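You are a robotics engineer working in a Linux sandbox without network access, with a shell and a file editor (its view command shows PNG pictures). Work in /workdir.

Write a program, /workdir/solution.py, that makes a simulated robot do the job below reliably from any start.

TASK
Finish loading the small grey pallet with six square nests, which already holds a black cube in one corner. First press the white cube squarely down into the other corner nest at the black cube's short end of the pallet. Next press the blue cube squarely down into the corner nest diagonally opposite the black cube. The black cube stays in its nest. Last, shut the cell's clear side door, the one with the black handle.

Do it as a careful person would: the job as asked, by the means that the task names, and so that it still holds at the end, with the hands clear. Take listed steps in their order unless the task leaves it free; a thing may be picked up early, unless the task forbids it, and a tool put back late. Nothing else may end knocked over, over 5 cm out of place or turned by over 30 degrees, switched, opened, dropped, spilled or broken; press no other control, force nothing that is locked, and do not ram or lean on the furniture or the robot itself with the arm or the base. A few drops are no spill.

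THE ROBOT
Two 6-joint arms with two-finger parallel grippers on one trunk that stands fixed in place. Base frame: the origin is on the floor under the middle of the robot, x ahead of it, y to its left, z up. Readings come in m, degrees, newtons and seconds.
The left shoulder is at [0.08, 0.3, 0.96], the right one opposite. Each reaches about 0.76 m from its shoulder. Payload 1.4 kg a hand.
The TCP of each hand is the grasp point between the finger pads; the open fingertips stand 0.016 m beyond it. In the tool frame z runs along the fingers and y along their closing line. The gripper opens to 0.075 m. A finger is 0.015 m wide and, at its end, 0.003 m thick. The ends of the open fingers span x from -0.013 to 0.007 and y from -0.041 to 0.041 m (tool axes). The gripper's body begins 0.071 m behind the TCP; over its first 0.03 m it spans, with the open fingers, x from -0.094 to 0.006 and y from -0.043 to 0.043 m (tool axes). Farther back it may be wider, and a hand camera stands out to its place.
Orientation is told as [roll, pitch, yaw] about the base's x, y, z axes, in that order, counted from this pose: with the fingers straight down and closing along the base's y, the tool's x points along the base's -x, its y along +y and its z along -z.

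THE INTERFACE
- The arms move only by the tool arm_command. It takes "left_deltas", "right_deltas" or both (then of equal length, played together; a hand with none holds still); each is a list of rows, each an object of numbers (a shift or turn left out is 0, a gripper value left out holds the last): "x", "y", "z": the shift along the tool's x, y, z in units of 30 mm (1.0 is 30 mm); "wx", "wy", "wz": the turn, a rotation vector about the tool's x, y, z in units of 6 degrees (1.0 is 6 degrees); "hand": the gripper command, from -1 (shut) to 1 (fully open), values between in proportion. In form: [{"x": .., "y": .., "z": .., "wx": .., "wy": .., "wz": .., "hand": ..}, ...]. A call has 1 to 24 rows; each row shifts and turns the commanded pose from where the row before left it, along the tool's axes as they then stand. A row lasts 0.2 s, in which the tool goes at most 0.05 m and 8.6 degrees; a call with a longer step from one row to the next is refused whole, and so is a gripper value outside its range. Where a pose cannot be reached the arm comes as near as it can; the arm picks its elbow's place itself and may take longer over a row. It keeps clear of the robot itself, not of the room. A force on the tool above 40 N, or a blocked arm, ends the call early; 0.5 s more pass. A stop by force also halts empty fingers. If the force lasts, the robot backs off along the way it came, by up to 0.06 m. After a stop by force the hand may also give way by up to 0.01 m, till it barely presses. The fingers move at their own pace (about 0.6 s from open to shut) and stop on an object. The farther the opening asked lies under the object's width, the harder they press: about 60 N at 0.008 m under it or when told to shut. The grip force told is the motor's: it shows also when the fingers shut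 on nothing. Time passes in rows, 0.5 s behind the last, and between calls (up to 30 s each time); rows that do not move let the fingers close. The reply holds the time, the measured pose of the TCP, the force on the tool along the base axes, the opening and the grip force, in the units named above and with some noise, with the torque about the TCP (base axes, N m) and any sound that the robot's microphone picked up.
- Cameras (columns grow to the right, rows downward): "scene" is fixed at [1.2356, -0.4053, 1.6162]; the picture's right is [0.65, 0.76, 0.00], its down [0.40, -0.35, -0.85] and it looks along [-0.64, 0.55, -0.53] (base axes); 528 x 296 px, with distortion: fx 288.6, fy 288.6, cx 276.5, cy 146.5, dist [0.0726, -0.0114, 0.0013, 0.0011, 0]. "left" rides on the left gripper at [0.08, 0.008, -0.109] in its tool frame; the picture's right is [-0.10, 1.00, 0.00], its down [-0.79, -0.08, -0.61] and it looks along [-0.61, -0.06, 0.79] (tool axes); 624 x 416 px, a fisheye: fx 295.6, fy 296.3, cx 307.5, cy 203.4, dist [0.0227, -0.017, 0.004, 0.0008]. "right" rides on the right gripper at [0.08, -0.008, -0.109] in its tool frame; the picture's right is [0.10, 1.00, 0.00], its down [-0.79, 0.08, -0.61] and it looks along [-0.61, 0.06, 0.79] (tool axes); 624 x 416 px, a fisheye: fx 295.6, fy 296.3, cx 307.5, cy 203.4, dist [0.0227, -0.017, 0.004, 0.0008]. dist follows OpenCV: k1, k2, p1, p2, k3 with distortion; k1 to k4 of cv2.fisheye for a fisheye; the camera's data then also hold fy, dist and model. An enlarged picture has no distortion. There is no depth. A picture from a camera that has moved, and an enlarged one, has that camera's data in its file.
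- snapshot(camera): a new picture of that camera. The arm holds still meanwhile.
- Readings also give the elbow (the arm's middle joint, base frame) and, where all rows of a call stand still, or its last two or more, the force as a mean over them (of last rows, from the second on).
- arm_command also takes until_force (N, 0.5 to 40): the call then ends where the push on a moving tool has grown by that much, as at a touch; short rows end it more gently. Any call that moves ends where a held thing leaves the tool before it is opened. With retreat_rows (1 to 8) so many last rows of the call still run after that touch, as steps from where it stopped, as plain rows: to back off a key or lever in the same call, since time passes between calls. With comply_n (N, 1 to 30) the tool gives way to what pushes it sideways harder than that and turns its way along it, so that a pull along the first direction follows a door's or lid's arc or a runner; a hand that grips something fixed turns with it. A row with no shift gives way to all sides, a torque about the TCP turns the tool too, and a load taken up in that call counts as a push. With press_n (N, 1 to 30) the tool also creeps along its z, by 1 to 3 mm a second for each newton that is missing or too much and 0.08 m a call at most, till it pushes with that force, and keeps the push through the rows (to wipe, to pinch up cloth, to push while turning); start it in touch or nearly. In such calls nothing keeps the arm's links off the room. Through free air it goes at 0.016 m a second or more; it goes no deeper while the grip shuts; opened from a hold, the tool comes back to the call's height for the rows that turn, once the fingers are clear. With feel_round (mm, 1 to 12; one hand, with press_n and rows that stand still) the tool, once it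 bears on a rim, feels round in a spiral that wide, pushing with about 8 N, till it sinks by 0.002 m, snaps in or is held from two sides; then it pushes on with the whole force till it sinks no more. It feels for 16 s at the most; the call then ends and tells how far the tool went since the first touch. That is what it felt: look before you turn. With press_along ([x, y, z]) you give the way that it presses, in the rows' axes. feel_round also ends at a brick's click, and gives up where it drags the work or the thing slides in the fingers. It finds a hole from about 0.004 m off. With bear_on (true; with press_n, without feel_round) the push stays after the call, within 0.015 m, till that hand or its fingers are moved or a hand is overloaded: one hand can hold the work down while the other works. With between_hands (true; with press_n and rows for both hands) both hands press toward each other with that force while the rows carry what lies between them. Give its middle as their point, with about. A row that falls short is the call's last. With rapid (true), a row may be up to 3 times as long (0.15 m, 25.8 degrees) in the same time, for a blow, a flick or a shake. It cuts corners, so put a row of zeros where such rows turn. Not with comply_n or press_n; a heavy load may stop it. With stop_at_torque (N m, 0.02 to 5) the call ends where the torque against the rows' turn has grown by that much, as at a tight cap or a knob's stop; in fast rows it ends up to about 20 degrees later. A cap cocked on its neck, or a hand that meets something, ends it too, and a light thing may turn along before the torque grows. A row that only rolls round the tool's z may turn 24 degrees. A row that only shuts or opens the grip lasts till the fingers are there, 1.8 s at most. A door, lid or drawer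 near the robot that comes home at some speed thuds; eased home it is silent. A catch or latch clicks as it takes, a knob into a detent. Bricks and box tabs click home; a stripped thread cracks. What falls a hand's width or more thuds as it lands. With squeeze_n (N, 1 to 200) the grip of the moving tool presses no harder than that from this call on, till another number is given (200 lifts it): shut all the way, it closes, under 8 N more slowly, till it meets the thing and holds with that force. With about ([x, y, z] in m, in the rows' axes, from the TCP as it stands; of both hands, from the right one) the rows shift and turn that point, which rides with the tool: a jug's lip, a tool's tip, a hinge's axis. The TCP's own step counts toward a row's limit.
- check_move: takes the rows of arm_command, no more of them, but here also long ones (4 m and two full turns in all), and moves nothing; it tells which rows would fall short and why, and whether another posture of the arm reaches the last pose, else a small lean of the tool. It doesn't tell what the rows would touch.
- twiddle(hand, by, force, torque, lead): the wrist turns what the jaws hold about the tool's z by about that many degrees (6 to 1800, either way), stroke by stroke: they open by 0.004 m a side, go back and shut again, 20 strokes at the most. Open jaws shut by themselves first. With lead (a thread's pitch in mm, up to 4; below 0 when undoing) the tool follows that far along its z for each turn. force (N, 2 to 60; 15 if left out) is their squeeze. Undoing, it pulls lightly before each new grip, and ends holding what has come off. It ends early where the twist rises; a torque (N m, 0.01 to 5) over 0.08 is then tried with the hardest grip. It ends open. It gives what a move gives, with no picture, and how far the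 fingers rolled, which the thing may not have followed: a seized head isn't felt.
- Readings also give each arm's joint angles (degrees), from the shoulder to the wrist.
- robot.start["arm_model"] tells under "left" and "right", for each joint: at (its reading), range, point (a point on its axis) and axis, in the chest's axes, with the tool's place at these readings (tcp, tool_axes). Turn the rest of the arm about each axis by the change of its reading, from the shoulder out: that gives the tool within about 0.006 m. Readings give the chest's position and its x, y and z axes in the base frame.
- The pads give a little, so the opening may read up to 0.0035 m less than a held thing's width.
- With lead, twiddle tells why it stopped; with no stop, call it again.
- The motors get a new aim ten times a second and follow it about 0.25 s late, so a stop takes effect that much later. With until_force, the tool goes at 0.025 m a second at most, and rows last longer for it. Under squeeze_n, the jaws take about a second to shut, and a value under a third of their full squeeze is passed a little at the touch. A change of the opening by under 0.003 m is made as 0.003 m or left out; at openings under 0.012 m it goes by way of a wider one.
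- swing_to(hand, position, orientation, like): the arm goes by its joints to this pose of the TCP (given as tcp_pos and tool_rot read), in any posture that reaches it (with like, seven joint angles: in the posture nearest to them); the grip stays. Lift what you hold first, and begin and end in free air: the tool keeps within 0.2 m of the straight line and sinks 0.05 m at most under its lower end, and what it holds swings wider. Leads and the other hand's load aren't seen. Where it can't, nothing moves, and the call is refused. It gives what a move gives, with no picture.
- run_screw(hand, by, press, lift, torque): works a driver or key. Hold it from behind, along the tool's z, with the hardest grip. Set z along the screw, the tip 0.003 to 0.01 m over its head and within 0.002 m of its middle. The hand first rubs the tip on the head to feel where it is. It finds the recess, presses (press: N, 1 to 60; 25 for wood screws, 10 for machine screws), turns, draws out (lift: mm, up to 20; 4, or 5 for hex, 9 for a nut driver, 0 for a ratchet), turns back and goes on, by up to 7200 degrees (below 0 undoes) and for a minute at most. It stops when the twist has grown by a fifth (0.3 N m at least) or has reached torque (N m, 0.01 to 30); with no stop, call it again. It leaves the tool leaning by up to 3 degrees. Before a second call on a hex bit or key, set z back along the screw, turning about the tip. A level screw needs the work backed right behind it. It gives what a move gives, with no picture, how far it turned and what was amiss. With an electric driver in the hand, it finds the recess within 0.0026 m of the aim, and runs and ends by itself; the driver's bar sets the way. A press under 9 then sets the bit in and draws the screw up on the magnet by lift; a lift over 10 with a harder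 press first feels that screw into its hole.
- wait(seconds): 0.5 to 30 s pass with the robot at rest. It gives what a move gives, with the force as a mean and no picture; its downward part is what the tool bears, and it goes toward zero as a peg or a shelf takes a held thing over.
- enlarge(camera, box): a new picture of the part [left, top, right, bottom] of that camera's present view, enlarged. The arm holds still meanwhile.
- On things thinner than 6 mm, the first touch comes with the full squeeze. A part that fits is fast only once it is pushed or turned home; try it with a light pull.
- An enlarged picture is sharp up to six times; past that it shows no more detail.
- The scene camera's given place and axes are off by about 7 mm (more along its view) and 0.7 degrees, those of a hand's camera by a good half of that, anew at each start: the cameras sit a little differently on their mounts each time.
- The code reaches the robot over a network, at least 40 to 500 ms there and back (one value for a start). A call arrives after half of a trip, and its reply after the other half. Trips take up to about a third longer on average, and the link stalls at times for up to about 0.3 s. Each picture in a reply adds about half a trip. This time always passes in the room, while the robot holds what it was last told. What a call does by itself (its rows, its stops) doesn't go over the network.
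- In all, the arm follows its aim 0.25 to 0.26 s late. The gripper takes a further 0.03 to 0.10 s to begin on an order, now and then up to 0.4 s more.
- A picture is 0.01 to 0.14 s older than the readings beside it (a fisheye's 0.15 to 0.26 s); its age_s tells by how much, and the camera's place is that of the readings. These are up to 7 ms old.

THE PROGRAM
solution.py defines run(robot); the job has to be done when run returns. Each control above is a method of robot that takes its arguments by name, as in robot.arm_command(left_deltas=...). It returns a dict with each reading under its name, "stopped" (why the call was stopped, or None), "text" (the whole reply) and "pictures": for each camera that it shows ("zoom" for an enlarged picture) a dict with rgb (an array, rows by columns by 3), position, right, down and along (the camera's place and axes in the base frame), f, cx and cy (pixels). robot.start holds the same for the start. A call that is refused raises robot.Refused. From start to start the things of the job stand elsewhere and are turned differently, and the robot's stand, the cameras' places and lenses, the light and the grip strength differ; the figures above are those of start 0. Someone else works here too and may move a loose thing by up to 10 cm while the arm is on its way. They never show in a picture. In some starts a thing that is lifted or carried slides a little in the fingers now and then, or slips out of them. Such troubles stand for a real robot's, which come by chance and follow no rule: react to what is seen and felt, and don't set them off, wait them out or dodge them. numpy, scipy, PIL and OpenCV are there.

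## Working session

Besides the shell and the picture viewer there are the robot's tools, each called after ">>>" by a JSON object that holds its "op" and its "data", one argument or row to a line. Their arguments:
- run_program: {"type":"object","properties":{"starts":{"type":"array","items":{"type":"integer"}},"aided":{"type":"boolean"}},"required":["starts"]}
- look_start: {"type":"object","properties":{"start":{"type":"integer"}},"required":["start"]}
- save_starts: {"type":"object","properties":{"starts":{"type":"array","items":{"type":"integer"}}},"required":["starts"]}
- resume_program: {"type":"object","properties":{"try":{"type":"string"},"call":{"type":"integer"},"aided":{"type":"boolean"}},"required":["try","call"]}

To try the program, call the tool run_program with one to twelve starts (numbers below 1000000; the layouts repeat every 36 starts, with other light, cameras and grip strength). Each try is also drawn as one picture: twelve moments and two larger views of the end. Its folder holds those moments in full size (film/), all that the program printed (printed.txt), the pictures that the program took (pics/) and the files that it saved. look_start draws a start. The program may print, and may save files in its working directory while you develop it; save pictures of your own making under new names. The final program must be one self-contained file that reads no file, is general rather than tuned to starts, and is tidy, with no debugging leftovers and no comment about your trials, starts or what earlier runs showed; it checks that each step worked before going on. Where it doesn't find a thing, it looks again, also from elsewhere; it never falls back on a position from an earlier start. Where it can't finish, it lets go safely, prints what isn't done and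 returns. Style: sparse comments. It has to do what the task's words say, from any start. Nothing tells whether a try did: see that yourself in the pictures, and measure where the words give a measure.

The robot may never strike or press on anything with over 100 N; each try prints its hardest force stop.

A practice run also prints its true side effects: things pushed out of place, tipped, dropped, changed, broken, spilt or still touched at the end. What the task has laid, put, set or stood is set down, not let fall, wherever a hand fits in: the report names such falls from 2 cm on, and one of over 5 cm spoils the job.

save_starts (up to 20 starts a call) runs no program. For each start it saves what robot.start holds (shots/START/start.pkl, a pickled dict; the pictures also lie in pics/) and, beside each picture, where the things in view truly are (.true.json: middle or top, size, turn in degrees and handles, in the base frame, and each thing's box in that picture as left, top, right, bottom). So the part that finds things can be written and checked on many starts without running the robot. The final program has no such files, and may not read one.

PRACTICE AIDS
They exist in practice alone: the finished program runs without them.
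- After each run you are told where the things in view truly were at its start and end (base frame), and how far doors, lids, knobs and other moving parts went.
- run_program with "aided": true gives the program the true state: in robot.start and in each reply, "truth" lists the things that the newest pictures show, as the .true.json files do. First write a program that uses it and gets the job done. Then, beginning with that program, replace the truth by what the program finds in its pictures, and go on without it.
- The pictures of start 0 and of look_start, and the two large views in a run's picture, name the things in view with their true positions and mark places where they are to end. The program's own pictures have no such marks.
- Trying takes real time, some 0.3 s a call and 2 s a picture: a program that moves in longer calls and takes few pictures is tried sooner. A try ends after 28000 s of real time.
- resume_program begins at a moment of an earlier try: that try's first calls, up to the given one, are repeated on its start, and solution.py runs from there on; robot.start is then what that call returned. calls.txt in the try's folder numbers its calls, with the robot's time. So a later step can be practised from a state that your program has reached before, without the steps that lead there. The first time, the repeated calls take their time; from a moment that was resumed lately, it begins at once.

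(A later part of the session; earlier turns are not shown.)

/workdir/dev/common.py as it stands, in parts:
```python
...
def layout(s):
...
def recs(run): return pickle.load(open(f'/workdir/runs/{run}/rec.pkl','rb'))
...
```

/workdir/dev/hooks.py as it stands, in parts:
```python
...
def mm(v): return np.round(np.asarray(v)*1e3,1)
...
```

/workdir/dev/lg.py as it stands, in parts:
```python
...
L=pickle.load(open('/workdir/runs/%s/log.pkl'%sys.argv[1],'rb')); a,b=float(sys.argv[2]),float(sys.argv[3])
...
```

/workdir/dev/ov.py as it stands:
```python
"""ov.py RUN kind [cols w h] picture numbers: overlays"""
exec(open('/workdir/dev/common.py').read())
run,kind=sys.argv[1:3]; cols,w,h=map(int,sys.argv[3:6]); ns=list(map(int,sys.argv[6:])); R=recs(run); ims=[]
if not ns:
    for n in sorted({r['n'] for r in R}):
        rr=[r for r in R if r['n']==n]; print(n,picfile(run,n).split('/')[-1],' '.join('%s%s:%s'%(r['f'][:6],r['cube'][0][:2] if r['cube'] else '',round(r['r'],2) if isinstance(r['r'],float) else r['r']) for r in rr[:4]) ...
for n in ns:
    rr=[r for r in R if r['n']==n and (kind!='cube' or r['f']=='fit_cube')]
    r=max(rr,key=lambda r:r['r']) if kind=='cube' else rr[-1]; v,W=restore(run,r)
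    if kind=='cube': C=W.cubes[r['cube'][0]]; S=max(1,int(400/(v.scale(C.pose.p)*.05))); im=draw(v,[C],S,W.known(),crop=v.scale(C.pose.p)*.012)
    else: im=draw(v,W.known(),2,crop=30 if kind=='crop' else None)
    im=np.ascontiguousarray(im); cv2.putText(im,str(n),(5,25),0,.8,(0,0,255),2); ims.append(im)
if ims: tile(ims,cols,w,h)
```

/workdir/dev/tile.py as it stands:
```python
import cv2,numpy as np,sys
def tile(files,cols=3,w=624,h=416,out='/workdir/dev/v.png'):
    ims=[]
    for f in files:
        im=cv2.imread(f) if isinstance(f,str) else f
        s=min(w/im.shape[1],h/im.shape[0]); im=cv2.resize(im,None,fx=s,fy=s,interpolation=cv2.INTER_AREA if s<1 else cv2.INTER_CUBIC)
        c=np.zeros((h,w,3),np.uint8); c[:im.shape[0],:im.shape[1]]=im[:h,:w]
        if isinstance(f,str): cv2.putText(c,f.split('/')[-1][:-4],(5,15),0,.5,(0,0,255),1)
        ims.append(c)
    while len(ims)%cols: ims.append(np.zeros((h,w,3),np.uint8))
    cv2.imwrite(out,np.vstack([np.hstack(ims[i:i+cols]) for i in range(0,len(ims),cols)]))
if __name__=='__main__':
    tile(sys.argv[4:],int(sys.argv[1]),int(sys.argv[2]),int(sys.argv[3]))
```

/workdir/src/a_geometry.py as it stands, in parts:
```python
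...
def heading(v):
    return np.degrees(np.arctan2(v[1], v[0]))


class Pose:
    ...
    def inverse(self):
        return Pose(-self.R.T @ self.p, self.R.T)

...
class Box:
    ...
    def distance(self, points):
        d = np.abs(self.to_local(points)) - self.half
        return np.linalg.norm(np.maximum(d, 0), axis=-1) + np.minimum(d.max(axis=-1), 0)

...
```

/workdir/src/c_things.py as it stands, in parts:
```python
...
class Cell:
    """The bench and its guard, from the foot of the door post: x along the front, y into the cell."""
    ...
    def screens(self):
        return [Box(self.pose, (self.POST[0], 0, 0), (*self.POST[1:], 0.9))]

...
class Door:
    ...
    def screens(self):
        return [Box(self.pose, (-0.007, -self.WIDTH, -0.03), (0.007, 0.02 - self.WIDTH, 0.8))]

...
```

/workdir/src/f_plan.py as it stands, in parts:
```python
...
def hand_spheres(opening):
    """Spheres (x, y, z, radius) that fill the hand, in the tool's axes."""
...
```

View /workdir/dev/v.png

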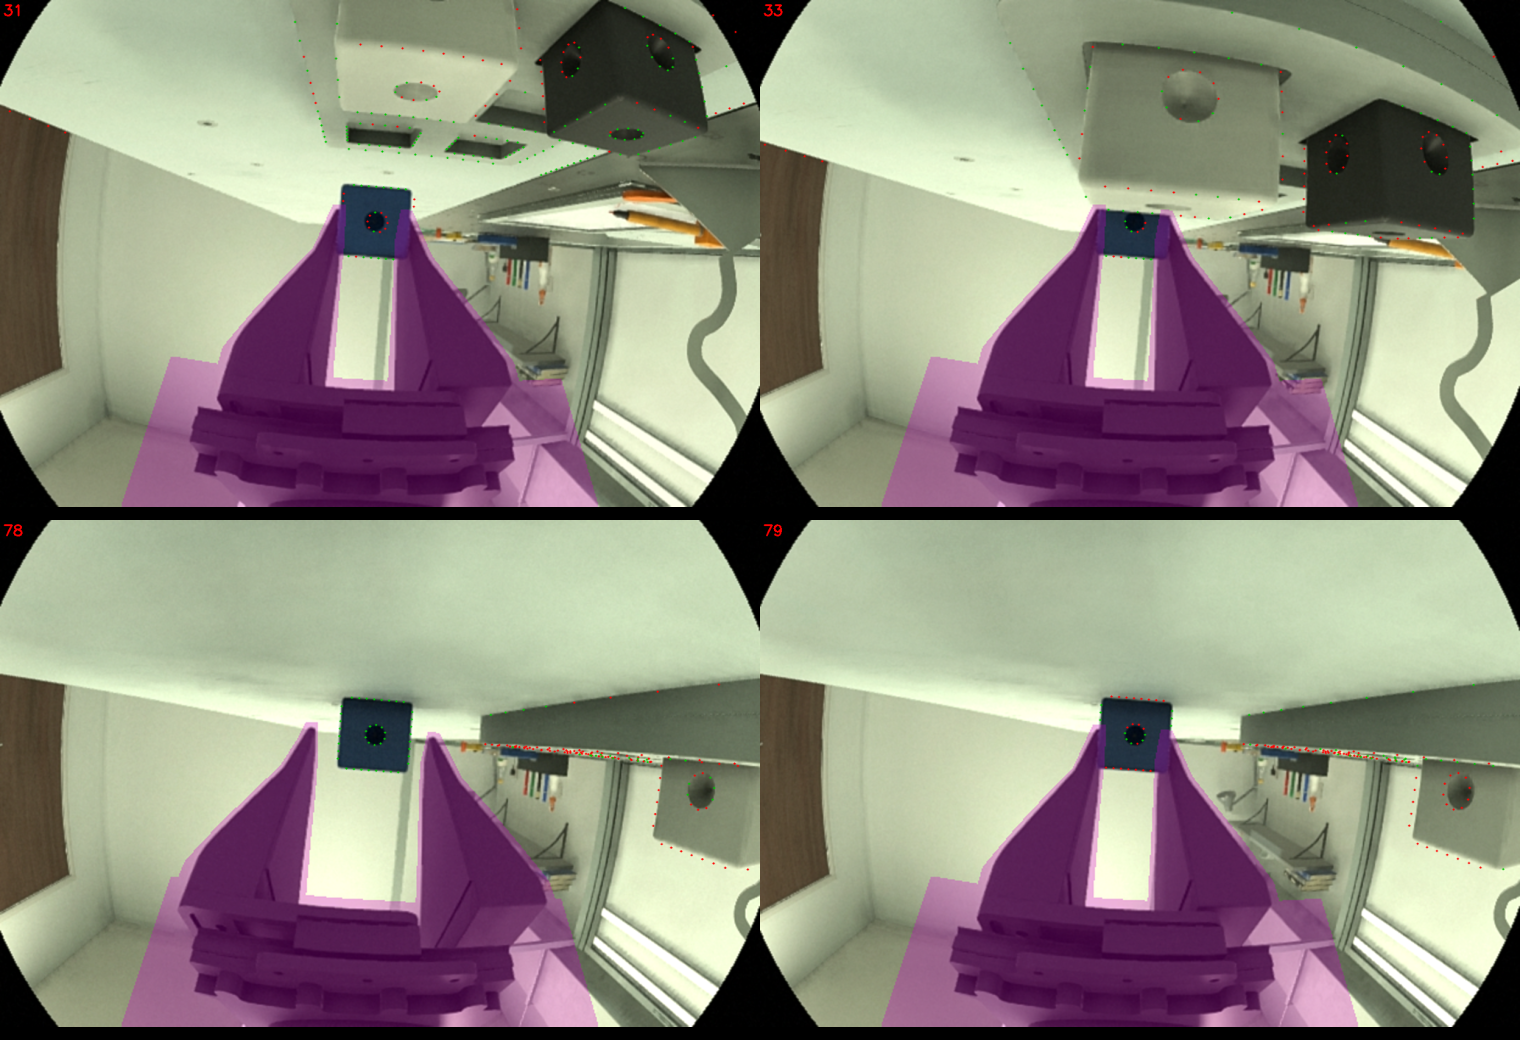

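```bash
cd /workdir && sed -n 1,110p runs/029_start227/notes.txt | grep -v colour | cut -c1-170
```

```text
calibrate left 0.9875 [1.5 5.8 7. ] [ 0.1  0.  -0.1] [0.4 0.4 0.4 0.4 0.2 1.  1.  1.  1.  0.6 0.4]
calibrate right 0.9375 [ 2.4  0.2 -3.5] [ 0.1 -0.1 -0.2] [0.5 0.3 0.6 0.9 0.9 0.9 0.9 0.3 0.4 0.4 0.3]
  [3] snapshot scene
  [4] enlarge scene
search pallet [0.94 0.58 0.6  0.6  0.61 0.62 0.59 0.37] [ 655.3 -109.3  884.2] 135.2821
route 163.1 (0.048, 0, 0)
  [6] snapshot right
  lock 0.91 d [ 1.4 -8.6  7.2] [-0.7 -2.6 -0.4] spread 12.0 4
black [0.  0.8 0.  0. ]
cell [0.91 0.52 0.47 0.59 0.49] [582.7  65.9 880. ] -44.6257
  fit white 0.94 [-0.1  0.2  0.1] [ 0.   0.  -4.2]
  fit white 0.37 [-0.4  1.2  0.9] [ 3.3 -2.6 -2.6]
  fit white 0.36 [-0.3  1.7  0.5] [ 0.7 -5.9  1. ]
  fit white 0.29 [ 0.5 -0.5  1.6] [ 4.4 -1.5 -1.1]
  fit white 0.30 [-0.6  1.1  0.5] [ 0.2 -3.3  1.1]
  fit white 0.28 [-0.6  1.1  0.4] [ 1.7 -3.4  0.7]
  fit white 0.36 [0.2 1.1 0.1] [ 0.  -0.   0.4]
  fit white 0.36 [ 0.5 -1.1 -0.6] [-2.2 -4.1 -1.6]
  fit blue 0.00 [0. 0. 0.] [0. 0. 0.]
  fit blue 0.86 [ 0.6  0.8 -0.4] [ 0.  -0.  -2.6]
  fit blue 0.00 [0. 0. 0.] [0. 0. 0.]
  fit blue 0.51 [-0.8  0.3  0. ] [-3.3 -0.   0.6]
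  fit blue 0.45 [ 0.  -0.1  1.2] [ 0.4 -1.6 -3.2]
  fit blue 0.46 [0.4 0.2 0.6] [ 1.9 -0.5 -2.7]
  fit blue 0.42 [ 0.3 -0.2  1.1] [ 0.2 -1.8 -3.1]
  fit blue 0.55 [-0.1 -1.   0.5] [-1.  -2.1  2.5]
  fit black 0.80 [-0.1 -0.   0. ] [0. 0. 0.]
== plan white 2.0 direct ('right', 3.7, 48, (7, 12, 50))
route 21.7 (0.048, 0, 0)
  [9] snapshot right
  lock 0.91 d [-4.2  1.  -4.5] [-0.2 -0.1  0.1] spread 5.4 0.6
  fit white 0.86 [ 0.5 -0.4  0.1] [ 0.  -0.  -1.2]
take miss [-33.8  -2.   40. ] room 4.9 [-0.5  0.1  1.8] trim [0. 0. 0. 0. 0. 0.] e 65.0
  [11] snapshot right
  lock 0.87 d [-0.6 -0.2  1.1] [-0.1 -0.1 -0. ] spread 2.5 0.4
  fit white 0.72 [-0.6 -0.1  0.1] [-0. -0.  0.]
  [12] enlarge right
  fit white 0.81 [0.1 0.4 0.3] [0.  0.1 0.2]
take miss [-5.6 -4.  41. ] room 5.6 [-0.1 -0.5 -0.9] trim [-0.11  1.15  0.44 -1.5   0.44 -0.27] e 54.0
  [14] snapshot right
  lock 0.89 d [-0.4  0.2  0.7] [-0.  -0.1 -0. ] spread 2.2 0.4
  fit white 0.69 [-0.3 -0.3  0.1] [ 0.  -0.   0.1]
take miss [-5.  -2.8 40.5] room 5.8 [ 0.2 -1.  -1.1] trim [-0.15  1.34  0.36 -1.5   0.57 -0.38] e 55.0
  [16] snapshot right
  lock 0.88 d [-0.4  0.5 -0.2] [0. 0. 0.] spread 2.2 0.4
  fit white 0.71 [-0.   0.1  0.2] [ 0.  -0.  -0.1]
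take miss [-4.6 -2.8 40.2] room 5.8 [ 0.4 -0.9 -0.6] trim [-0.15  1.44  0.34 -1.5   0.58 -0.39] e 55.0
  [18] snapshot right
  lock 0.88 d [-0.2  0.5  0.3] [-0. -0.  0.] spread 2.2 0.4
  fit white 0.71 [-0.   0.1  0.2] [ 0.  -0.  -0.1]
take miss [-4.9 -3.1 40.4] room 5.8 [ 0.1 -0.9 -0.7] trim [-0.16  1.46  0.33 -1.5   0.64 -0.39] e 55.0
  [20] snapshot right
  lock 0.85 d [-0.3  0.1  0.2] [ 0. -0.  0.] spread 2.2 0.4
  fit white 0.69 [ 0.2 -0.1  0.2] [ 0.  -0.   0.1]
take miss [-5.2 -3.  40.2] room 5.7 [ 0.1 -0.7 -0.7] trim [-0.15  1.42  0.36 -1.5   0.57 -0.33] e 54.0
  [22] snapshot right
  lock 0.88 d [-0.1 -0.1 -0.2] [-0.  0.  0.] spread 2.2 0.4
  fit white 0.72 [-0.   0.   0.2] [ 0.  -0.  -0.2]
take miss [-5.2 -2.9 40.1] room 5.6 [ 0.1 -0.9 -0.4] trim [-0.18  1.5   0.27 -1.44  0.61 -0.33] e 55.0
  [24] snapshot right
  lock 0.86 d [-0.1  0.   0.1] [-0. -0.  0.] spread 2.2 0.4
  fit white 0.71 [ 0.1 -0.   0.1] [ 0.  -0.   0.7]
take miss [-5.9 -3.4 40.3] room 6.0 [-0.2 -0.5 -1.2] trim [-0.18  1.5   0.27 -1.44  0.61 -0.33] e 54.0
  [26] snapshot right
  lock 0.85 d [ 0.  -0.  -0.1] [0. 0. 0.] spread 2.2 0.4
  fit white 0.74 [-0.1  0.1  0.2] [ 0.  -0.  -0.4]
take miss [-5.6 -3.3 40.1] room 5.9 [-0.  -0.4 -0.2] trim [-0.16  1.34  0.38 -1.5   0.52 -0.29] e 54.0
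  [28] snapshot right
  lock 0.86 d [-0.2  0.   0.3] [-0. -0.  0.] spread 2.2 0.4
  fit white 0.72 [-0.  -0.2  0.2] [-0.  -0.   0.1]
take miss [-6.  -3.5 40.2] room 6.0 [-0.3 -0.2 -0.7] trim [-0.16  1.34  0.38 -1.5   0.52 -0.29] e 53.0
  [30] snapshot right
  lock 0.86 d [-0.   0.2 -0.1] [ 0. -0.  0.] spread 2.2 0.4
  fit white 0.75 [-0.1  0.   0.2] [ 0.  -0.  -0.1]
take miss [-5.7 -3.2 40. ] room 6.0 [-0.2 -0.4 -0.4] trim [-0.16  1.34  0.38 -1.5   0.52 -0.29] e 54.0
  [32] snapshot right
  lock 0.86 d [-0.1  0.1  0.1] [-0. -0. -0.] spread 2.2 0.4
  fit white 0.78 [0.  0.  0.2] [ 0. -0. -0.]
take miss [-6.3 -3.4 40.1] room 6.0 [-0.3 -0.1 -0.5] trim [-0.16  1.34  0.38 -1.5   0.52 -0.29] e 54.0
  [34] snapshot right
  lock 0.87 d [ 0.1 -0.1  0.1] [0. 0. 0.] spread 2.2 0.4
  fit white 0.75 [-0.1  0.1  0.3] [ 0. -0.  0.]
take miss [-6.  -3.3 39.8] room 6.1 [-0.2 -0.4 -0.6] trim [-0.16  1.34  0.38 -1.5   0.52 -0.29] e 54.0
  [36] snapshot right
  lock 0.88 d [ 0. -0.  0.] [0. 0. 0.] spread 2.2 0.4
  fit white 0.76 [-0.1 -0.1  0.3] [ 0.  -0.  -0.4]
take miss [-5.4 -2.7 39.3] room 5.8 [ 0.  -0.7 -0.2] trim [-0.18  1.39  0.33 -1.5   0.54 -0.29] e 55.0
  [38] snapshot right
  lock 0.89 d [-0.   0.2 -0.1] [0. 0. 0.] spread 2.2 0.4
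  fit white 0.72 [0.1 0.  0.2] [ 0.  -0.   0.1]
take miss [-6.5 -2.6 39.3] room 5.7 [ 0.  -0.3 -0.6] trim [-0.18  1.39  0.33 -1.5   0.54 -0.29] e 54.0
TROUBLE the hand does not get to the white cube
route 0.9 (0.048, 0, 0)
  [42] snapshot right
  lock 0.94 d [3.1 0.  0.9] [ 0.2  0.2 -0.1] spread 4.6 0.6
cell [0.92 0.59 0.6  0.56 0.55] [582.6  66.2 880. ] -44.5101
  fit white 0.86 [-0.2 -0.   0.1] [ 0.   0.  -4.3]
  fit white 0.39 [ 0.2 -0.1  1.5] [ 1.3 -5.8  2. ]
  fit white 0.29 [0.1 0.3 0.9] [ 1.5 -4.4  0.6]
  fit white 0.31 [0.3 1.  1.2] [ 5.3 -2.  -1.5]
  fit white 0.35 [-0.4  1.2  0.2] [ 1.4 -2.6  1.2]
```

View /workdir/runs/029_start227/film.png

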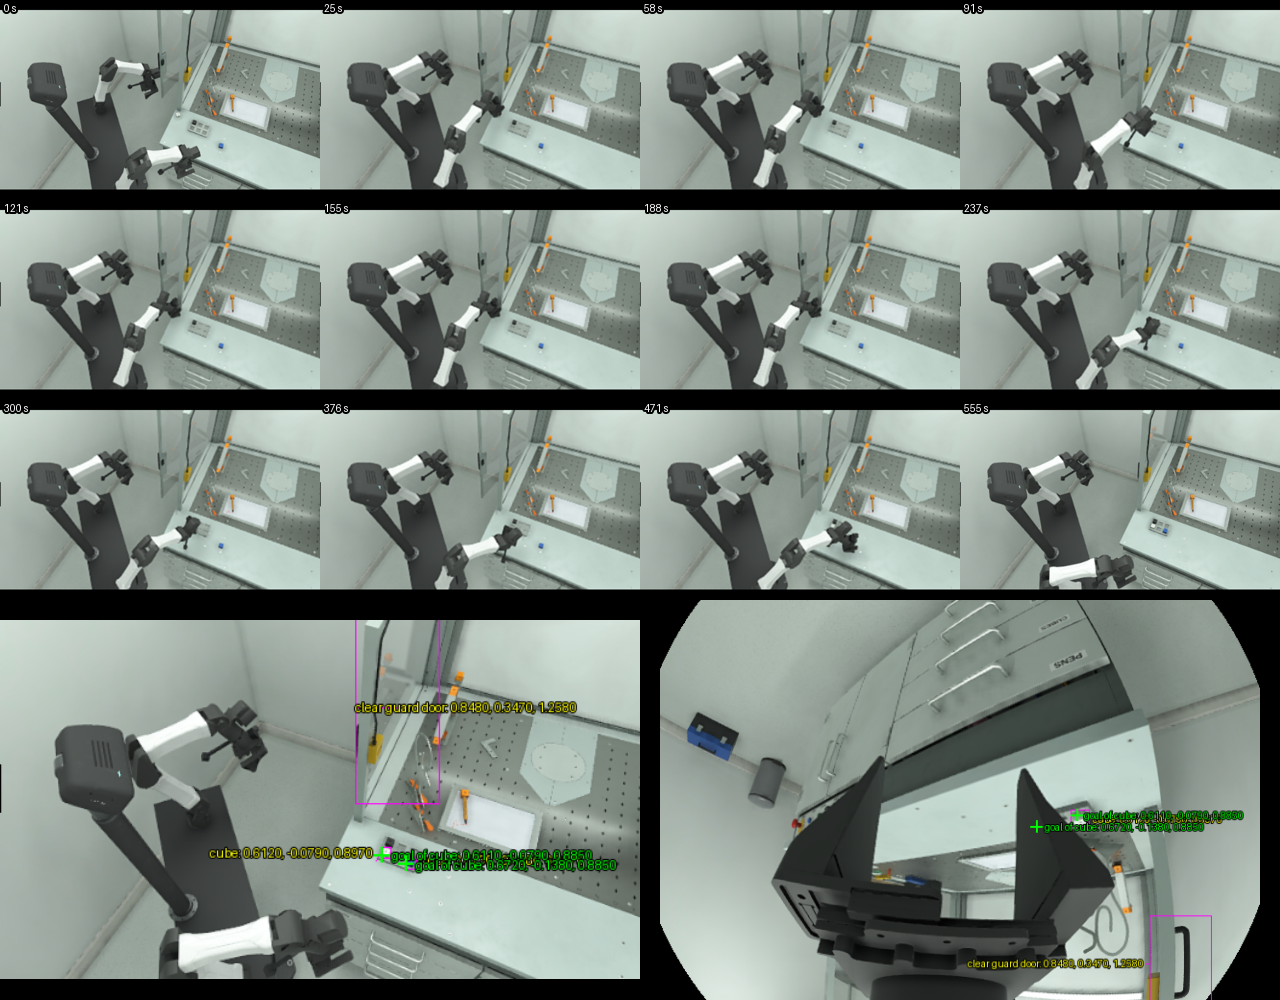

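```bash
cd /workdir && python3 dev/ov.py 029_start227 full 2 760 520 | head -48 | cut -c1-80 | sed -n '1,4p;18,48p'; cat dev/lg.py
```

```text
3 007_right.png lock:True find_b:None find_c:None fit_cuwh:0.94
4 011_right.png lock:True fit_cuwh:0.86
5 014_right.png lock:True fit_cuwh:0.72
6 015_zoom.png fit_cuwh:0.81
20 052_right.png lock:True find_c:None fit_cuwh:0.86 fit_cuwh:0.0
21 056_right.png lock:True fit_cuwh:0.98
22 059_right.png lock:True fit_cuwh:0.94
23 060_zoom.png fit_cuwh:0.81
24 062_right.png lock:True fit_cuwh:0.93
25 065_right.png lock:True fit_cuwh:0.98
26 067_right.png lock:True fit_cuwh:0.94
27 070_right.png lock:True fit_cuwh:0.85
28 072_right.png lock:True fit_cuwh:0.9
29 079_right.png lock:True find_c:None fit_cuwh:0.91 fit_cuwh:0.0
30 083_right.png lock:True fit_cuwh:0.98
31 086_right.png lock:True fit_cuwh:0.92
32 087_zoom.png fit_cuwh:0.88
33 089_right.png lock:True fit_cuwh:1.0
34 092_right.png lock:True fit_cuwh:0.94
35 094_right.png lock:True fit_cuwh:0.9
36 097_right.png lock:True fit_cuwh:0.94
37 099_right.png lock:True fit_cuwh:0.98
38 102_right.png lock:True fit_cuwh:0.98
39 104_right.png lock:True fit_cuwh:0.96
40 106_right.png lock:False fit_cuwh:0.9
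41 109_right.png lock:True fit_cuwh:1.0
42 111_right.png lock:True fit_cuwh:1.0
43 113_right.png lock:True fit_cuwh:0.96
44 116_right.png lock:False fit_cuwh:0.95
45 118_right.png lock:True
46 119_zoom.png fit_cuwh:0.77 fit_cuwh:0.8 fit_cuwh:0.7 fit_cuwh:0.73
47 123_right.png lock:True
48 124_zoom.png fit_cuwh:0.83
49 126_right.png lock:True
50 128_right.png lock:True
import sys,pickle,numpy as np
np.set_printoptions(precision=1,suppress=True,linewidth=220)
L=pickle.load(open('/workdir/runs/%s/log.pkl'%sys.argv[1],'rb')); a,b=float(sys.argv[2]),float(sys.argv[3])
for s,aim,q,r,o in L:
    if a<=r['time_s']<=b: print('%.1f'%r['time_s'],s[0],'q',q,'q-aim',q-aim,'p',np.array(r[s+'_tcp_pos'])*1e3,'F',np.array(r[s+'_wrist_force']),'w %.1f'%(r[s+'_gripper_width']*1e3),r['stopped'] or '')
```

```bash
cd /workdir && python3 dev/ov.py 029_start227 full 2 760 520 3 4 5 20; python3 dev/lg.py 029_start227 10 32
```

```text
11.7 r q [16.7 25.5 60.5 62.6  4.7 -7.7] q-aim [-0.3 -0.3  0.1  0.3  0.3 -0.4] p [ 500.2 -160.  1047.6] F [-5.7 -2.4 -3. ] w 74.9 
17.7 r q [16.7 25.5 60.4 62.5  4.7 -7.7] q-aim [-0.3 -0.2  0.1  0.2  0.3 -0.3] p [ 500.5 -159.7 1047.9] F [-2.5 -1.4 -0.9] w 49.9 
20.5 r q [ 40.1  41.9  64.5  32.8 -21.7  23.1] q-aim [-0.1 -0.8 -0.3  0.5  0.6 -0.5] p [525.9  33.3 940.1] F [-1.1 -1.4  1.5] w 49.9 
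24.9 r q [ 38.4  48.2  54.   36.4 -22.2  23.6] q-aim [ 0.  -3.1 -1.1  3.2 -1.2  0.3] p [554.4  32.  939.8] F [-9.3 -6.1  6.2] w 49.4 
29.1 r q [ 38.4  48.2  54.5  35.6 -22.3  23.8] q-aim [ 0.2 -4.4 -1.1  4.  -1.9  0.8] p [555.1  33.1 938.5] F [-14.7 -10.5   7.9] w 49.1 
```

View /workdir/dev/v.png

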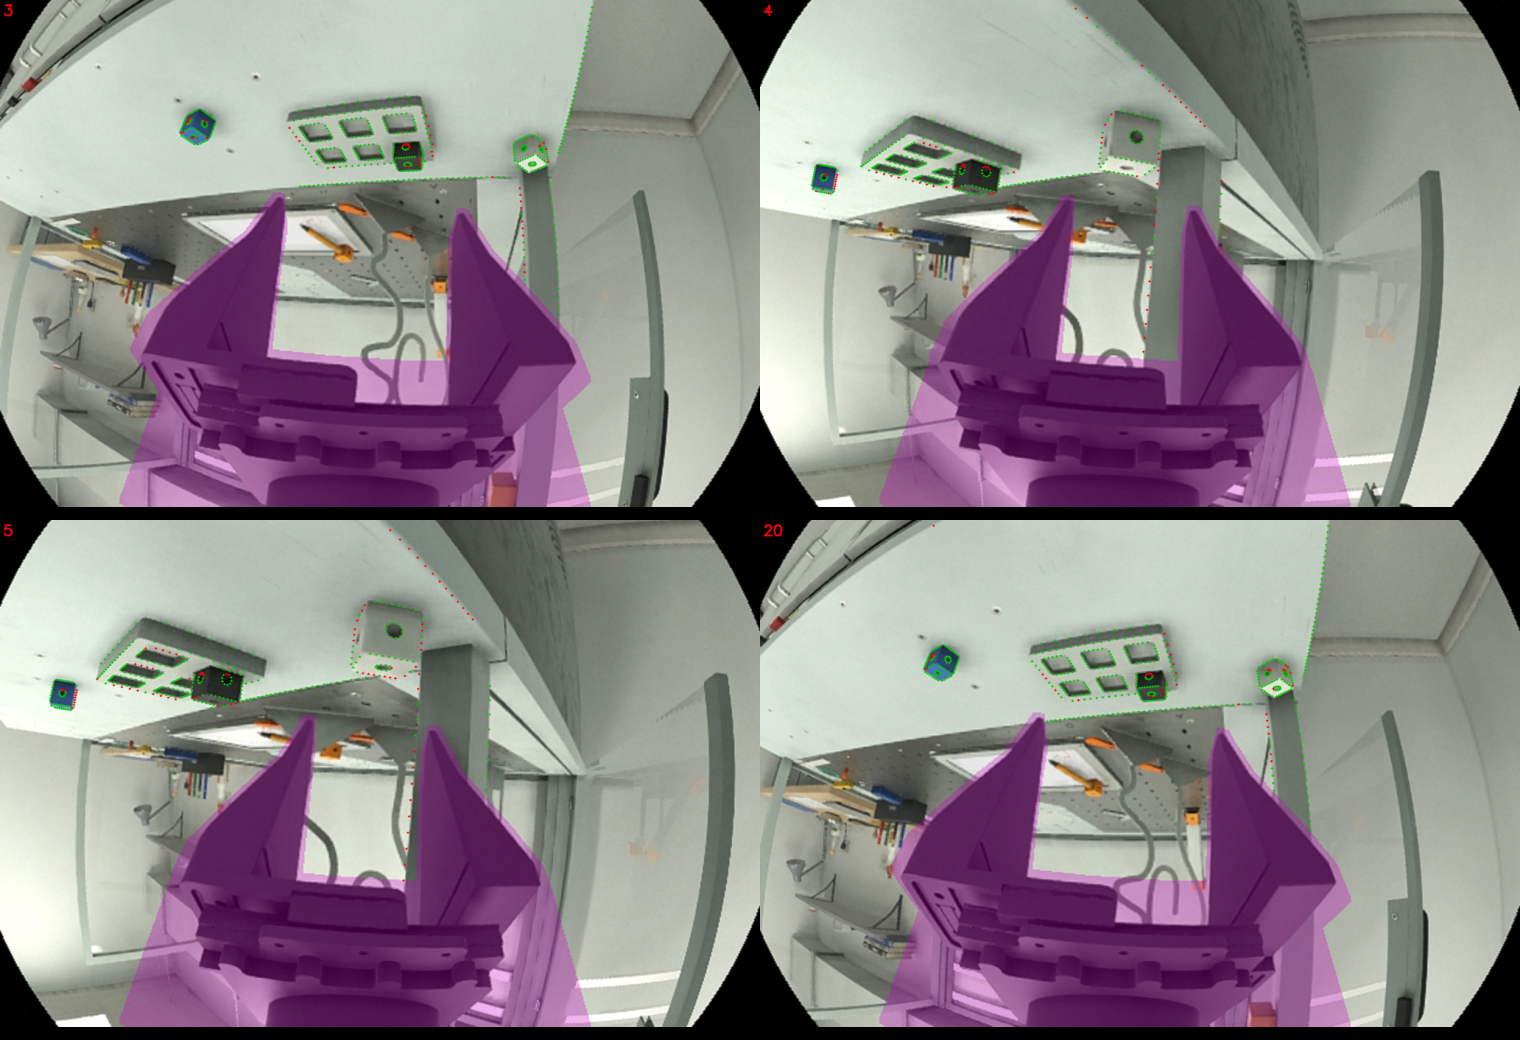

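```bash
cd /workdir && cat > dev/t30.py <<'E'
exec(open('/workdir/dev/common.py').read())
run='029_start227'; R=recs(run); L=layout(227); print('true cell',mm(L['cell'].p),'pal',mm(L['pal'].p),'white',mm(L['white'].p))
for r in R:
    if r['f']=='lock' and r['n'] in (4,5,7,8,12,19,21,22,24,25,26,27,28,30,31,33,34,35,36,37,38,39,40,41,42,43,44):
        S={k:(None if p is None else Pose(*p)) for k,p in r['after'].items()}
        H=Pose(*r['vp'])@Pose(*r['hand'][:2]); sp=hand_spheres(round(r['hand'][2],3))
        d=Cell(S['cell']).screens()[0].distance(H(sp[:,:3]))-sp[:,3]; i=d.argmin()
        loc=S['cell'].inverse()@H
        print(r['n'],'tcp in cell',mm(loc.p),'az %.0f lean %.0f'%(heading(loc.R[:,2]),np.degrees(np.arccos(-loc.R[2,2]))),'clear',mm(d[i]),mm(sp[i]),'at',mm(loc(sp[i,:3])),'tips',mm(d[:24].min()), 'cell in pal',mm((S['pallet'].inverse()@S['cell']).p))
print(mm((L['pal'].inverse()@L['cell']).p))
E
python3 dev/t30.py; python3 dev/lg.py 029_start227 95 215
```

```text
true cell [577.5  75.5 880. ] pal [ 649. -100.  880.] white [556.   40.  892.5]
4 tcp in cell [-15.6 -68.2  65.9] az 53 lean 48 clear 38.7 [-90.8  50.  -64.    3.8] at [-48.1 -26.7 175.8] tips 38.8 cell in pal [174.9 -73.3   0. ]
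5 tcp in cell [  5.3 -49.9  66.9] az 50 lean 49 clear 9.7 [-90.8  49.5 -64.    3.8] at [-25.3  -8.8 177.2] tips 18.5 cell in pal [174.9 -73.3   0. ]
7 tcp in cell [  4.9 -49.   66.4] az 50 lean 49 clear 10.1 [-90.8  49.5 -64.    3.8] at [-25.8  -8.8 177. ] tips 17.5 cell in pal [174.9 -73.3   0. ]
8 tcp in cell [  5.1 -48.6  66.1] az 51 lean 49 clear 9.9 [-90.8  49.5 -64.    3.8] at [-25.6  -8.8 176.8] tips 17.2 cell in pal [174.9 -73.3   0. ]
12 tcp in cell [  4.7 -49.9  66.2] az 50 lean 48 clear 10.3 [-90.8  49.5 -64.    3.8] at [-26.1  -8.6 176.4] tips 18.5 cell in pal [174.9 -73.3   0. ]
19 tcp in cell [  3.4 -49.9  65.2] az 51 lean 48 clear 10.8 [-90.8  49.5 -64.    3.8] at [-26.8  -8.7 175.6] tips 18.5 cell in pal [174.9 -73.3   0. ]
21 tcp in cell [-18.3 -64.6  64.5] az 40 lean 54 clear 33.6 [-9.8 25.9 15.5  0. ] at [-21.2 -33.1  63.1] tips 33.6 cell in pal [175.1 -73.5   0. ]
22 tcp in cell [  6.7 -41.7  55.7] az 37 lean 57 clear 7.6 [-90.8  47.5 -64.    3.8] at [-23.7  -7.5 167.6] tips 10.3 cell in pal [175.1 -73.5   0. ]
24 tcp in cell [  7.  -33.2  51.3] az 37 lean 61 clear 2.0 [-9.8 25.4 15.5  0. ] at [ 7.5 -2.  54.1] tips 2.0 cell in pal [175.1 -73.5   0. ]
25 tcp in cell [  7.2 -41.6  52.5] az 39 lean 56 clear 7.8 [-90.8  47.5 -64.    3.8] at [-23.3  -8.1 164.6] tips 10.2 cell in pal [175.1 -73.5   0. ]
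26 tcp in cell [  7.  -34.4  48.1] az 40 lean 60 clear 3.1 [-9.8 25.4 15.5  0. ] at [ 6.4 -3.1 50.5] tips 3.1 cell in pal [175.1 -73.5   0. ]
27 tcp in cell [  4.6 -43.8  49.5] az 40 lean 56 clear 10.3 [-90.8  47.5 -64.    3.8] at [-26.1  -8.8 161. ] tips 12.5 cell in pal [175.1 -73.5   0. ]
28 tcp in cell [  4.4 -40.4  36.9] az 40 lean 57 clear 9.1 [-9.8 25.4 15.5  0. ] at [ 2.9 -9.1 37.5] tips 9.1 cell in pal [175.1 -73.5   0. ]
30 tcp in cell [-17.8 -62.6  67.1] az 40 lean 55 clear 31.5 [-9.8 25.9 15.5  0. ] at [-20.6 -30.9  66.1] tips 31.5 cell in pal [174.9 -73.4   0. ]
31 tcp in cell [  8.8 -43.4  49.5] az 39 lean 56 clear 7.4 [-90.8  47.5 -64.    3.8] at [-22.   -8.8 161.1] tips 12.1 cell in pal [174.9 -73.4   0. ]
33 tcp in cell [  6.5 -43.8  48.7] az 38 lean 56 clear 8.6 [-90.8  47.5 -64.    3.8] at [-23.5  -9.1 160.5] tips 12.5 cell in pal [174.9 -73.4   0. ]
34 tcp in cell [  8.3 -37.6  45.7] az 38 lean 59 clear 6.3 [-9.8 25.4 15.5  0. ] at [ 8.1 -6.3 47.3] tips 6.3 cell in pal [174.9 -73.4   0. ]
35 tcp in cell [ -1.6 -43.9  23.1] az 41 lean 53 clear 12.3 [-9.8 25.9 15.5  0. ] at [ -5.1 -12.3  21.3] tips 12.3 cell in pal [174.9 -73.4   0. ]
36 tcp in cell [ -1.2 -39.8  36.1] az 41 lean 54 clear 8.2 [-9.8 25.9 15.5  0. ] at [-4.4 -8.2 34.9] tips 8.2 cell in pal [174.9 -73.4   0. ]
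37 tcp in cell [  0.3 -41.2  41.8] az 40 lean 55 clear 9.6 [-9.8 25.9 15.5  0. ] at [-2.4 -9.6 40.9] tips 9.6 cell in pal [174.9 -73.4   0. ]
38 tcp in cell [  0.8 -41.5  44.5] az 40 lean 55 clear 9.8 [-9.8 25.9 15.5  0. ] at [-1.5 -9.8 43.8] tips 9.8 cell in pal [174.9 -73.4   0. ]
39 tcp in cell [  2.4 -41.7  48.4] az 39 lean 56 clear 10.0 [-9.8 25.9 15.5  0. ] at [  0.6 -10.   48.1] tips 10.0 cell in pal [174.9 -73.4   0. ]
40 tcp in cell [  0.9 -39.8  25.8] az 39 lean 56 clear 8.1 [-9.8 25.9 15.5  0. ] at [-0.9 -8.1 25.8] tips 8.1 cell in pal [174.9 -73.4   0. ]
41 tcp in cell [ 15.2 -49.5  29.9] az 38 lean 54 clear 5.6 [-90.8  48.  -64.    3.8] at [-14.   -9.4 140.3] tips 17.9 cell in pal [174.9 -73.4   0. ]
42 tcp in cell [ 10.5 -45.6  45.9] az 38 lean 55 clear 6.0 [-90.8  48.  -64.    3.8] at [-19.4  -8.8 157.3] tips 13.9 cell in pal [174.9 -73.4   0. ]
43 tcp in cell [  6.4 -44.5  51.1] az 37 lean 56 clear 7.9 [-90.8  48.  -64.    3.8] at [-23.2  -8.3 162.8] tips 12.7 cell in pal [174.9 -73.4   0. ]
44 tcp in cell [  4.5 -46.2  19.1] az 37 lean 55 clear 9.3 [-90.8  48.  -64.    3.8] at [-25.   -8.6 130.3] tips 14.5 cell in pal [174.9 -73.4   0. ]
[-174.7   73.6    0. ]
98.1 r q [ 41.5  50.7  55.8  30.8 -37.6  34.4] q-aim [ 0.2 -2.6 -1.8  2.4 -3.1  1.8] p [563.3  35.3 928.3] F [-10.5  -6.8   6. ] w 45.2 
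101.6 r q [ 41.9  50.   60.9  22.1 -39.6  35.3] q-aim [ 0.6 -4.3 -1.8 -0.1 -5.1  2.7] p [570.   41.1 922.8] F [-9.4 -4.4 11.4] w 45.0 
106.4 r q [ 41.   49.8  58.   28.7 -35.5  32.6] q-aim [ 0.1 -2.6 -1.5  1.2 -2.6  1.5] p [563.8  35.  925.1] F [-6.1 -3.6  7.5] w 45.2 
109.6 r q [ 41.3  49.4  62.1  21.5 -37.   33.8] q-aim [ 0.4 -4.1 -1.9 -0.5 -4.1  2.7] p [569.4  40.2 919.6] F [-10.6  -6.4   7.9] w 45.0 
115.0 r q [ 41.1  49.7  58.3  29.2 -34.7  31.7] q-aim [ 0.1 -2.6 -1.5  1.6 -2.1  1.1] p [560.3  35.5 922.3] F [-7.4 -5.7  5.1] w 45.5 
117.9 r q [ 41.3  50.   61.9  23.8 -35.8  32.5] q-aim [ 0.4 -3.2 -1.9  1.1 -3.2  1.8] p [563.   37.8 908.7] F [-9.2 -4.3  8.3] w 45.2 
119.3 r q [ 41.4  51.   62.8  23.1 -35.6  32.5] q-aim [ 0.5 -2.8 -2.7  2.7 -3.   1.8] p [560.   37.9 893.3] F [-2.2  0.  -0.6] w 46.0 stopped in row 4 (right hand): the force on the tool passed its limit at 40 N (the readings are from after the stop); the commanded pose is now the measured one
121.1 r q [ 41.4  49.9  59.6  26.9 -35.4  32.4] q-aim [-0.1  0.5  0.   0.   0.1 -0.1] p [561.3  38.4 917.1] F [-1.1 -0.6 -3. ] w 46.0 
125.3 r q [16.8 27.4 56.3 66.3  6.5 -6.7] q-aim [ 0.1 -0.1  0.9 -0.5 -0.1  0.1] p [ 496.9 -153.8 1050.7] F [-2.3  0.5 -1.7] w 46.0 
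126.2 r q [16.9 27.4 56.4 66.2  6.4 -6.6] q-aim [ 0.1 -0.1  0.9 -0.5 -0.1  0.1] p [ 496.7 -153.4 1050.7] F [-1.6 -0.3 -2.2] w 74.9 
129.3 r q [16.8 27.5 56.3 66.3  6.6 -6.7] q-aim [ 0.1 -0.   0.8 -0.4  0.   0. ] p [ 496.8 -153.7 1050.9] F [-1.  -1.4 -1.8] w 46.0 
132.3 r q [ 43.4  44.   63.5  31.3 -35.9  33. ] q-aim [-0.1 -0.9 -0.2  0.4  0.3 -0.1] p [530.3  37.8 941.1] F [-0.9 -1.6  1.6] w 46.0 
136.6 r q [ 41.   50.1  58.   28.9 -35.7  32.4] q-aim [-0.1 -2.8 -0.9  0.5 -2.7  1.3] p [563.   34.2 922.2] F [-6.1 -3.6  6.3] w 45.5 
141.5 r q [ 41.2  50.2  57.7  29.4 -35.9  33.2] q-aim [-0.1 -2.8 -0.5  0.2 -2.7  1.7] p [561.2  35.7 921.1] F [-9.4 -6.7  4. ] w 45.5 
144.2 r q [ 41.4  50.1  60.5  24.1 -37.7  34.3] q-aim [ 0.1 -3.7 -1.6 -0.4 -4.5  2.7] p [567.2  38.2 917.3] F [-8.3 -4.4  9.3] w 45.0 
149.8 r q [ 41.3  51.5  59.3  28.4 -32.9  30.6] q-aim [ 0.1 -1.   0.2 -0.1 -0.3 -0. ] p [554.8  39.2 897.4] F [ 0.7 -0.2  2. ] w 46.0 
155.0 r q [ 41.3  51.6  56.7  30.1 -33.5  31.2] q-aim [ 0.3 -0.9 -0.5  0.2  0.1 -0.3] p [558.2  41.1 910.3] F [-2.9 -0.6  2. ] w 46.0 
159.9 r q [ 41.3  50.9  57.1  30.2 -34.5  31.8] q-aim [ 0.5 -1.1 -0.7  0.3  0.1 -0.3] p [558.5  38.7 915.7] F [-1.5  0.4  2.8] w 46.0 
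164.7 r q [ 41.3  50.8  56.8  30.5 -34.9  32.4] q-aim [ 0.7 -1.4 -0.6  0.3  0.2 -0.3] p [559.   37.9 918.5] F [-2.7  0.5  3.1] w 46.0 
169.5 r q [ 41.4  50.3  57.3  29.8 -36.   32.8] q-aim [ 0.9 -1.9 -0.3 -0.2 -0.7  0.1] p [560.3  36.6 922.3] F [1.2 5.3 4.8] w 45.8 
172.2 r q [ 41.5  51.1  61.1  24.8 -35.9  33.1] q-aim [ 1.1 -1.8 -0.5 -0.5 -0.6  0.3] p [560.6  39.1 899.7] F [-2.6  1.4  3. ] w 46.0 
178.2 r q [ 40.   51.6  57.9  30.1 -34.9  32.5] q-aim [-0.2 -0.8  0.2  0.  -0.2  0.2] p [564.1  24.1 904. ] F [-2.3 -2.3  0.5] w 46.0 
183.0 r q [ 40.8  50.8  56.8  30.6 -36.1  33.4] q-aim [-0.2 -1.5 -0.1 -0.  -0.8  0.5] p [563.5  30.6 919.6] F [-4.  -3.4  2.4] w 45.8 
187.5 r q [ 41.3  50.8  55.8  31.8 -37.   34.5] q-aim [-0.  -1.9 -0.7  0.2 -1.1  0.7] p [561.   33.8 924.6] F [-2.8 -1.3  4.1] w 45.8 
190.5 r q [ 41.4  51.9  60.5  26.7 -36.8  34.4] q-aim [ 0.1 -1.5 -0.5  0.5 -0.9  0.6] p [558.5  33.8 892.7] F [-4.2 -0.3  3.5] w 45.8 
192.2 r q [ 41.5  52.2  60.7  26.1 -36.7  34.1] q-aim [ 0.1 -1.2 -0.4 -0.1 -0.8  0.3] p [559.3  34.7 890.2] F [-6.2 -6.9  1.1] w 23.9 
198.1 r q [ 14.6  40.5  75.8  15.3  25.9 -17.3] q-aim [-0.1 -0.6  0.2  0.2  0.1 -0.1] p [607.3 -94.7 922.2] F [-7.3 -1.7 -0.6] w 23.9 
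198.9 r q [ 14.6  40.5  75.8  15.3  25.9 -17.3] q-aim [-0.1 -0.6  0.2  0.2  0.1 -0.1] p [607.3 -94.6 922.2] F [-6.1 -2.6 -2.2] w 23.9 
202.4 r q [ 15.1  41.   79.9  10.1  26.2 -18.2] q-aim [-0.1 -1.2 -0.2 -0.1 -0.2 -0. ] p [603.8 -90.  902.3] F [-0.8  0.2  1.9] w 23.9 
207.2 r q [ 15.3  40.9  80.1  10.   25.5 -17.6] q-aim [-0.  -0.9 -0.1 -0.1 -0.3  0.2] p [603.1 -89.4 902.2] F [ 0.  -0.5  3.7] w 23.9 
211.9 r q [ 15.2  40.6  80.4  10.2  25.6 -17.9] q-aim [-0.1 -1.   0.2  0.  -0.2 -0. ] p [602.1 -90.7 902.8] F [-4.9 -1.2  0.9] w 23.9 
```

```bash
cd /workdir && n=$(grep -n "^width" runs/029_start227/notes.txt | head -1 | cut -d: -f1); sed -n "$((n-6)),$((n+105))p" runs/029_start227/notes.txt | grep -v "colour\|snapshot" | cut -c1-150 | sed 's/trim.*drift/drift/'; python3 dev/ov.py 029_start227 cube 2 600 500 46 48
```

```text
  lock 0.43 d [-0.5  1.  -0.2] [ 0.2 -0.  -0. ] spread 2.5 0.4
follow pallet 0.46 [0.9 2.6 0.8] -0.1532
search pallet [0.43 0.37 0.44 0.38 0.3  0.25 0.31 0.36] [ 659.6 -161.9  878.8] 136.2076
  fit white 0.95 [ 1.2 -1.1  0.4] [-0.   0.   0.2]
take miss [-2.2  1.2 -6.2] room 8.1 [ 0.1 -0.3 -0.3] trim [-0.22  0.76  0.16  0.16  0.46 -0.72] e 61.0
width 23.9
  lock 0.56 d [-0.4  0.8  0. ] [-0.1  0.  -0. ] spread 2.2 0.4
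  bores 1.00 [ 0.  -0.   0.1]
  [97] enlarge right
  fit white 0.77 [0.2 0.3 0.4] [ 0. -0.  0.]
  fit white 0.80 [-1.9  0.4  1.9] [0.4 1.4 0. ]
  fit white 0.70 [-1.4  0.4 -1.4] [-0.  -0.8 -0. ]
  fit white 0.73 [-0.9  0.3  4. ] [0.4 1.3 0. ]
  fit white 0.41 [-0.4  0.3 -2.7] [ 0.  -0.6 -0.1]
  fit white 0.26 [ 0.5  0.4 -1.8] [ 0.7  1.4 -0. ]
  fit white 0.19 [-0.1  0.2 -1.6] [ 0.2  0.  -0.1]
route 2.5 (0.048, 0, 0.06)
  lock 0.98 d [ 3.2 -5.   0.4] [ 0.4  0.8 -0.4] spread 3.8 0.6
  bores 1.00 [ 0.2 -0.1 -0.2]
  [101] enlarge right
  fit white 0.83 [-0.3 -0.3 -0.1] [-0.  0. -0.]
miss [-2.1 -5.2 26.5] 5.3 grip [-7.2 -0.2  3.4] F [-6.1 -2.6 -2.2] drift [0. 0. 0.] e 76.0
  lock 0.83 d [0.1 0.5 0.2] [-0.   0.1  0. ] spread 2.4 0.4
  bores 1.00 [ 0.2 -0.1 -0.1]
miss [-1.   0.3  6.9] 1.1 grip [-7.2 -0.2  3.4] F [-0.8  0.2  1.9] drift [0. 0. 0.] e 80.0
  lock 0.86 d [ 0.4 -0.3 -0.2] [-0. -0. -0.] spread 2.2 0.4
  bores 1.00 [ 0.2 -0.1 -0.1]
miss [-0.8  0.9  6.9] 0.9 grip [-7.2 -0.2  3.4] F [ 0.  -0.5  3.7] drift [0. 0. 0.] e 80.0
  lock 0.86 d [-0.   0.1  0.2] [ 0. -0. -0.] spread 2.2 0.4
  bores 1.00 [ 0.2 -0.1 -0.2]
miss [-2.5  0.5  7.1] 2.5 grip [-7.2 -0.2  3.4] F [-4.9 -1.2  0.9] drift [0. 0. 0.] e 80.0
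  lock 0.89 d [ 0.3 -0.2 -0.1] [-0.  -0.  -0.1] spread 2.2 0.4
  bores 1.00 [ 0.2 -0.1 -0.2]
miss [-1.3 -0.6  9.1] 1.3 grip [-7.2 -0.2  3.4] F [-0.3 -0.6  1.8] drift [0. 0. 0.] e 80.0
  lock 0.88 d [-0.2  0.3 -0.2] [ 0.  0. -0.] spread 2.2 0.4
  bores 1.00 [ 0.2 -0.1 -0.2]
miss [ 0.2  0.6 10.7] 0.6 grip [-7.2 -0.2  3.4] F [-0.1 -0.1  1.8] drift [0. 0. 0.] e 80.0
  lock 0.81 d [-0.1 -0.4  0.4] [ 0.  0. -0.] spread 2.2 0.4
  bores 1.00 [ 0.2 -0.1 -0.2]
miss [1.2 0.6 6.8] 1.2 grip [-7.2 -0.2  3.4] F [-0.4 -0.4  3.2] drift [0. 0. 0.] e 81.0
  lock 0.69 d [-0.1 -0.3 -0.3] [-0.2  0.   0. ] spread 2.2 0.4
  bores 1.00 [ 0.2 -0.1 -0.2]
miss [ 2.6 -0.2  6.5] 2.6 grip [-7.2 -0.2  3.4] F [-0.5 -1.3  3.9] drift [0. 0. 0.] e 82.0
  lock 0.82 d [-0.9  0.1 -0.1] [ 0.1 -0.  -0. ] spread 2.2 0.4
  bores 1.00 [ 0.2 -0.1 -0.2]
miss [-3.2  2.2  7.2] 3.2 grip [-7.2 -0.2  3.4] F [-4.6 -1.5  1.2] drift [ 1.  -0.4  0. ] e 81.0
  lock 0.92 d [-0.3 -0.5  0.1] [0. 0. 0.] spread 2.2 0.4
  bores 1.00 [ 0.2 -0.1 -0.2]
miss [-1.5  0.1 11.9] 1.5 grip [-7.2 -0.2  3.4] F [ 0.5 -0.1  1.6] drift [ 1.  -0.4  0. ] e 80.0
  lock 0.72 d [-0.  -0.3 -0. ] [-0.1  0.1  0. ] spread 2.2 0.4
  bores 1.00 [ 0.2 -0.1 -0.1]
miss [-0.3 -0.4  6.7] 0.5 grip [-7.2 -0.2  3.4] F [-0.6 -0.8  2.3] drift [ 1.  -0.4  0. ] e 81.0
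  lock 0.70 d [-0.1  0.  -0. ] [-0.1  0.   0. ] spread 2.2 0.4
  bores 1.00 [ 0.2 -0.1 -0.1]
miss [ 1.5 -1.   6.6] 1.5 grip [-7.2 -0.2  3.4] F [ 0.5 -0.9  3.5] drift [ 1.  -0.4  0. ] e 81.0
  lock 0.89 d [-0.1 -0.2 -0.1] [ 0.1 -0.  -0. ] spread 2.2 0.4
  bores 1.00 [ 0.2 -0.1 -0.1]
miss [-1.1  1.2 11.6] 1.3 grip [-7.2 -0.2  3.4] F [-0.4 -0.5  1.7] drift [ 1.5 -0.8  0. ] e 80.0
  lock 0.71 d [-0.1  0.1  0.2] [-0.  0.  0.] spread 2.2 0.4
  bores 1.00 [ 0.2 -0.1 -0.1]
miss [0.3 0.7 6.8] 0.7 grip [-7.2 -0.2  3.4] F [ 0.7 -0.1  1.7] drift [ 1.5 -0.8  0. ] e 81.0
  lock 0.70 d [ 0.1 -0.2  0.2] [-0.1 -0.   0. ] spread 2.2 0.4
  bores 1.00 [ 0.2 -0.1 -0.1]
miss [1.4 0.1 6.6] 1.4 grip [-7.2 -0.2  3.4] F [-1.2  0.2  3.9] drift [ 1.5 -0.8  0. ] e 81.0
  lock 0.92 d [-0.1 -0.2 -0.2] [ 0.1 -0.  -0. ] spread 2.3 0.4
  bores 1.00 [ 0.2 -0.1 -0.1]
miss [-1.5  0.3 12.7] 1.6 grip [-7.2 -0.2  3.4] F [ 2.  -0.4  2.2] drift [ 1.8 -0.9  0. ] e 80.0
  lock 0.73 d [ 0.1  0.1 -0.1] [-0.  0.  0.] spread 2.2 0.4
  bores 1.00 [ 0.2 -0.1 -0.1]
miss [ 0.2 -0.7  6.7] 0.7 grip [-7.2 -0.2  3.4] F [ 0.1 -0.2  2.6] drift [ 1.8 -0.9  0. ] e 81.0
  lock 0.70 d [-0.  -0.2  0.1] [-0.1  0.   0. ] spread 2.2 0.4
  bores 1.00 [ 0.1 -0.1 -0.1]
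miss [ 1.4 -1.   6.6] 1.5 grip [-7.2 -0.2  3.4] F [-1.  -0.6  3.3] drift [ 1.8 -0.9  0. ] e 81.0
  lock 0.89 d [-0.4 -0.  -0. ] [ 0.1 -0.  -0. ] spread 2.2 0.4
  bores 1.00 [ 0.2 -0.1 -0.2]
miss [-2.5  1.9 11. ] 2.5 grip [-7.2 -0.2  3.4] F [-0.5 -0.2  1.2] drift [ 1.9 -1.1  0. ] e 80.0
  lock 0.81 d [-0.2 -0.   0. ] [0. 0. 0.] spread 2.2 0.4
  bores 1.00 [ 0.2 -0.1 -0.1]
miss [-1.2  1.2  7.1] 1.2 grip [-7.2 -0.2  3.4] F [0.7 0.9 2.4] drift [ 1.9 -1.1  0. ] e 81.0
  lock 0.69 d [ 0.5 -0.1  0.2] [-0.1  0.   0. ] spread 2.2 0.4
  bores 1.00 [ 0.1 -0.1 -0.1]
miss [0.6 0.3 6.6] 0.7 grip [-7.2 -0.2  3.4] F [-0.5 -0.9  3.2] drift [ 1.9 -1.1  0. ] e 81.0
  lock 0.65 d [-0.9  0.4  0.2] [ 0. -0.  0.] spread 2.2 0.4
  bores 1.00 [ 0.2 -0.1 -0.1]
miss [1.4 0.7 6.6] 1.5 grip [-7.2 -0.2  3.4] F [-6.8 -1.6  4.2] drift [ 1.9 -1.1  0. ] e 82.0
  lock 0.89 d [ 0.7 -0.5 -0.6] [ 0.  -0.1 -0.1] spread 2.2 0.4
  bores 1.00 [ 0.1 -0.1 -0.2]
```

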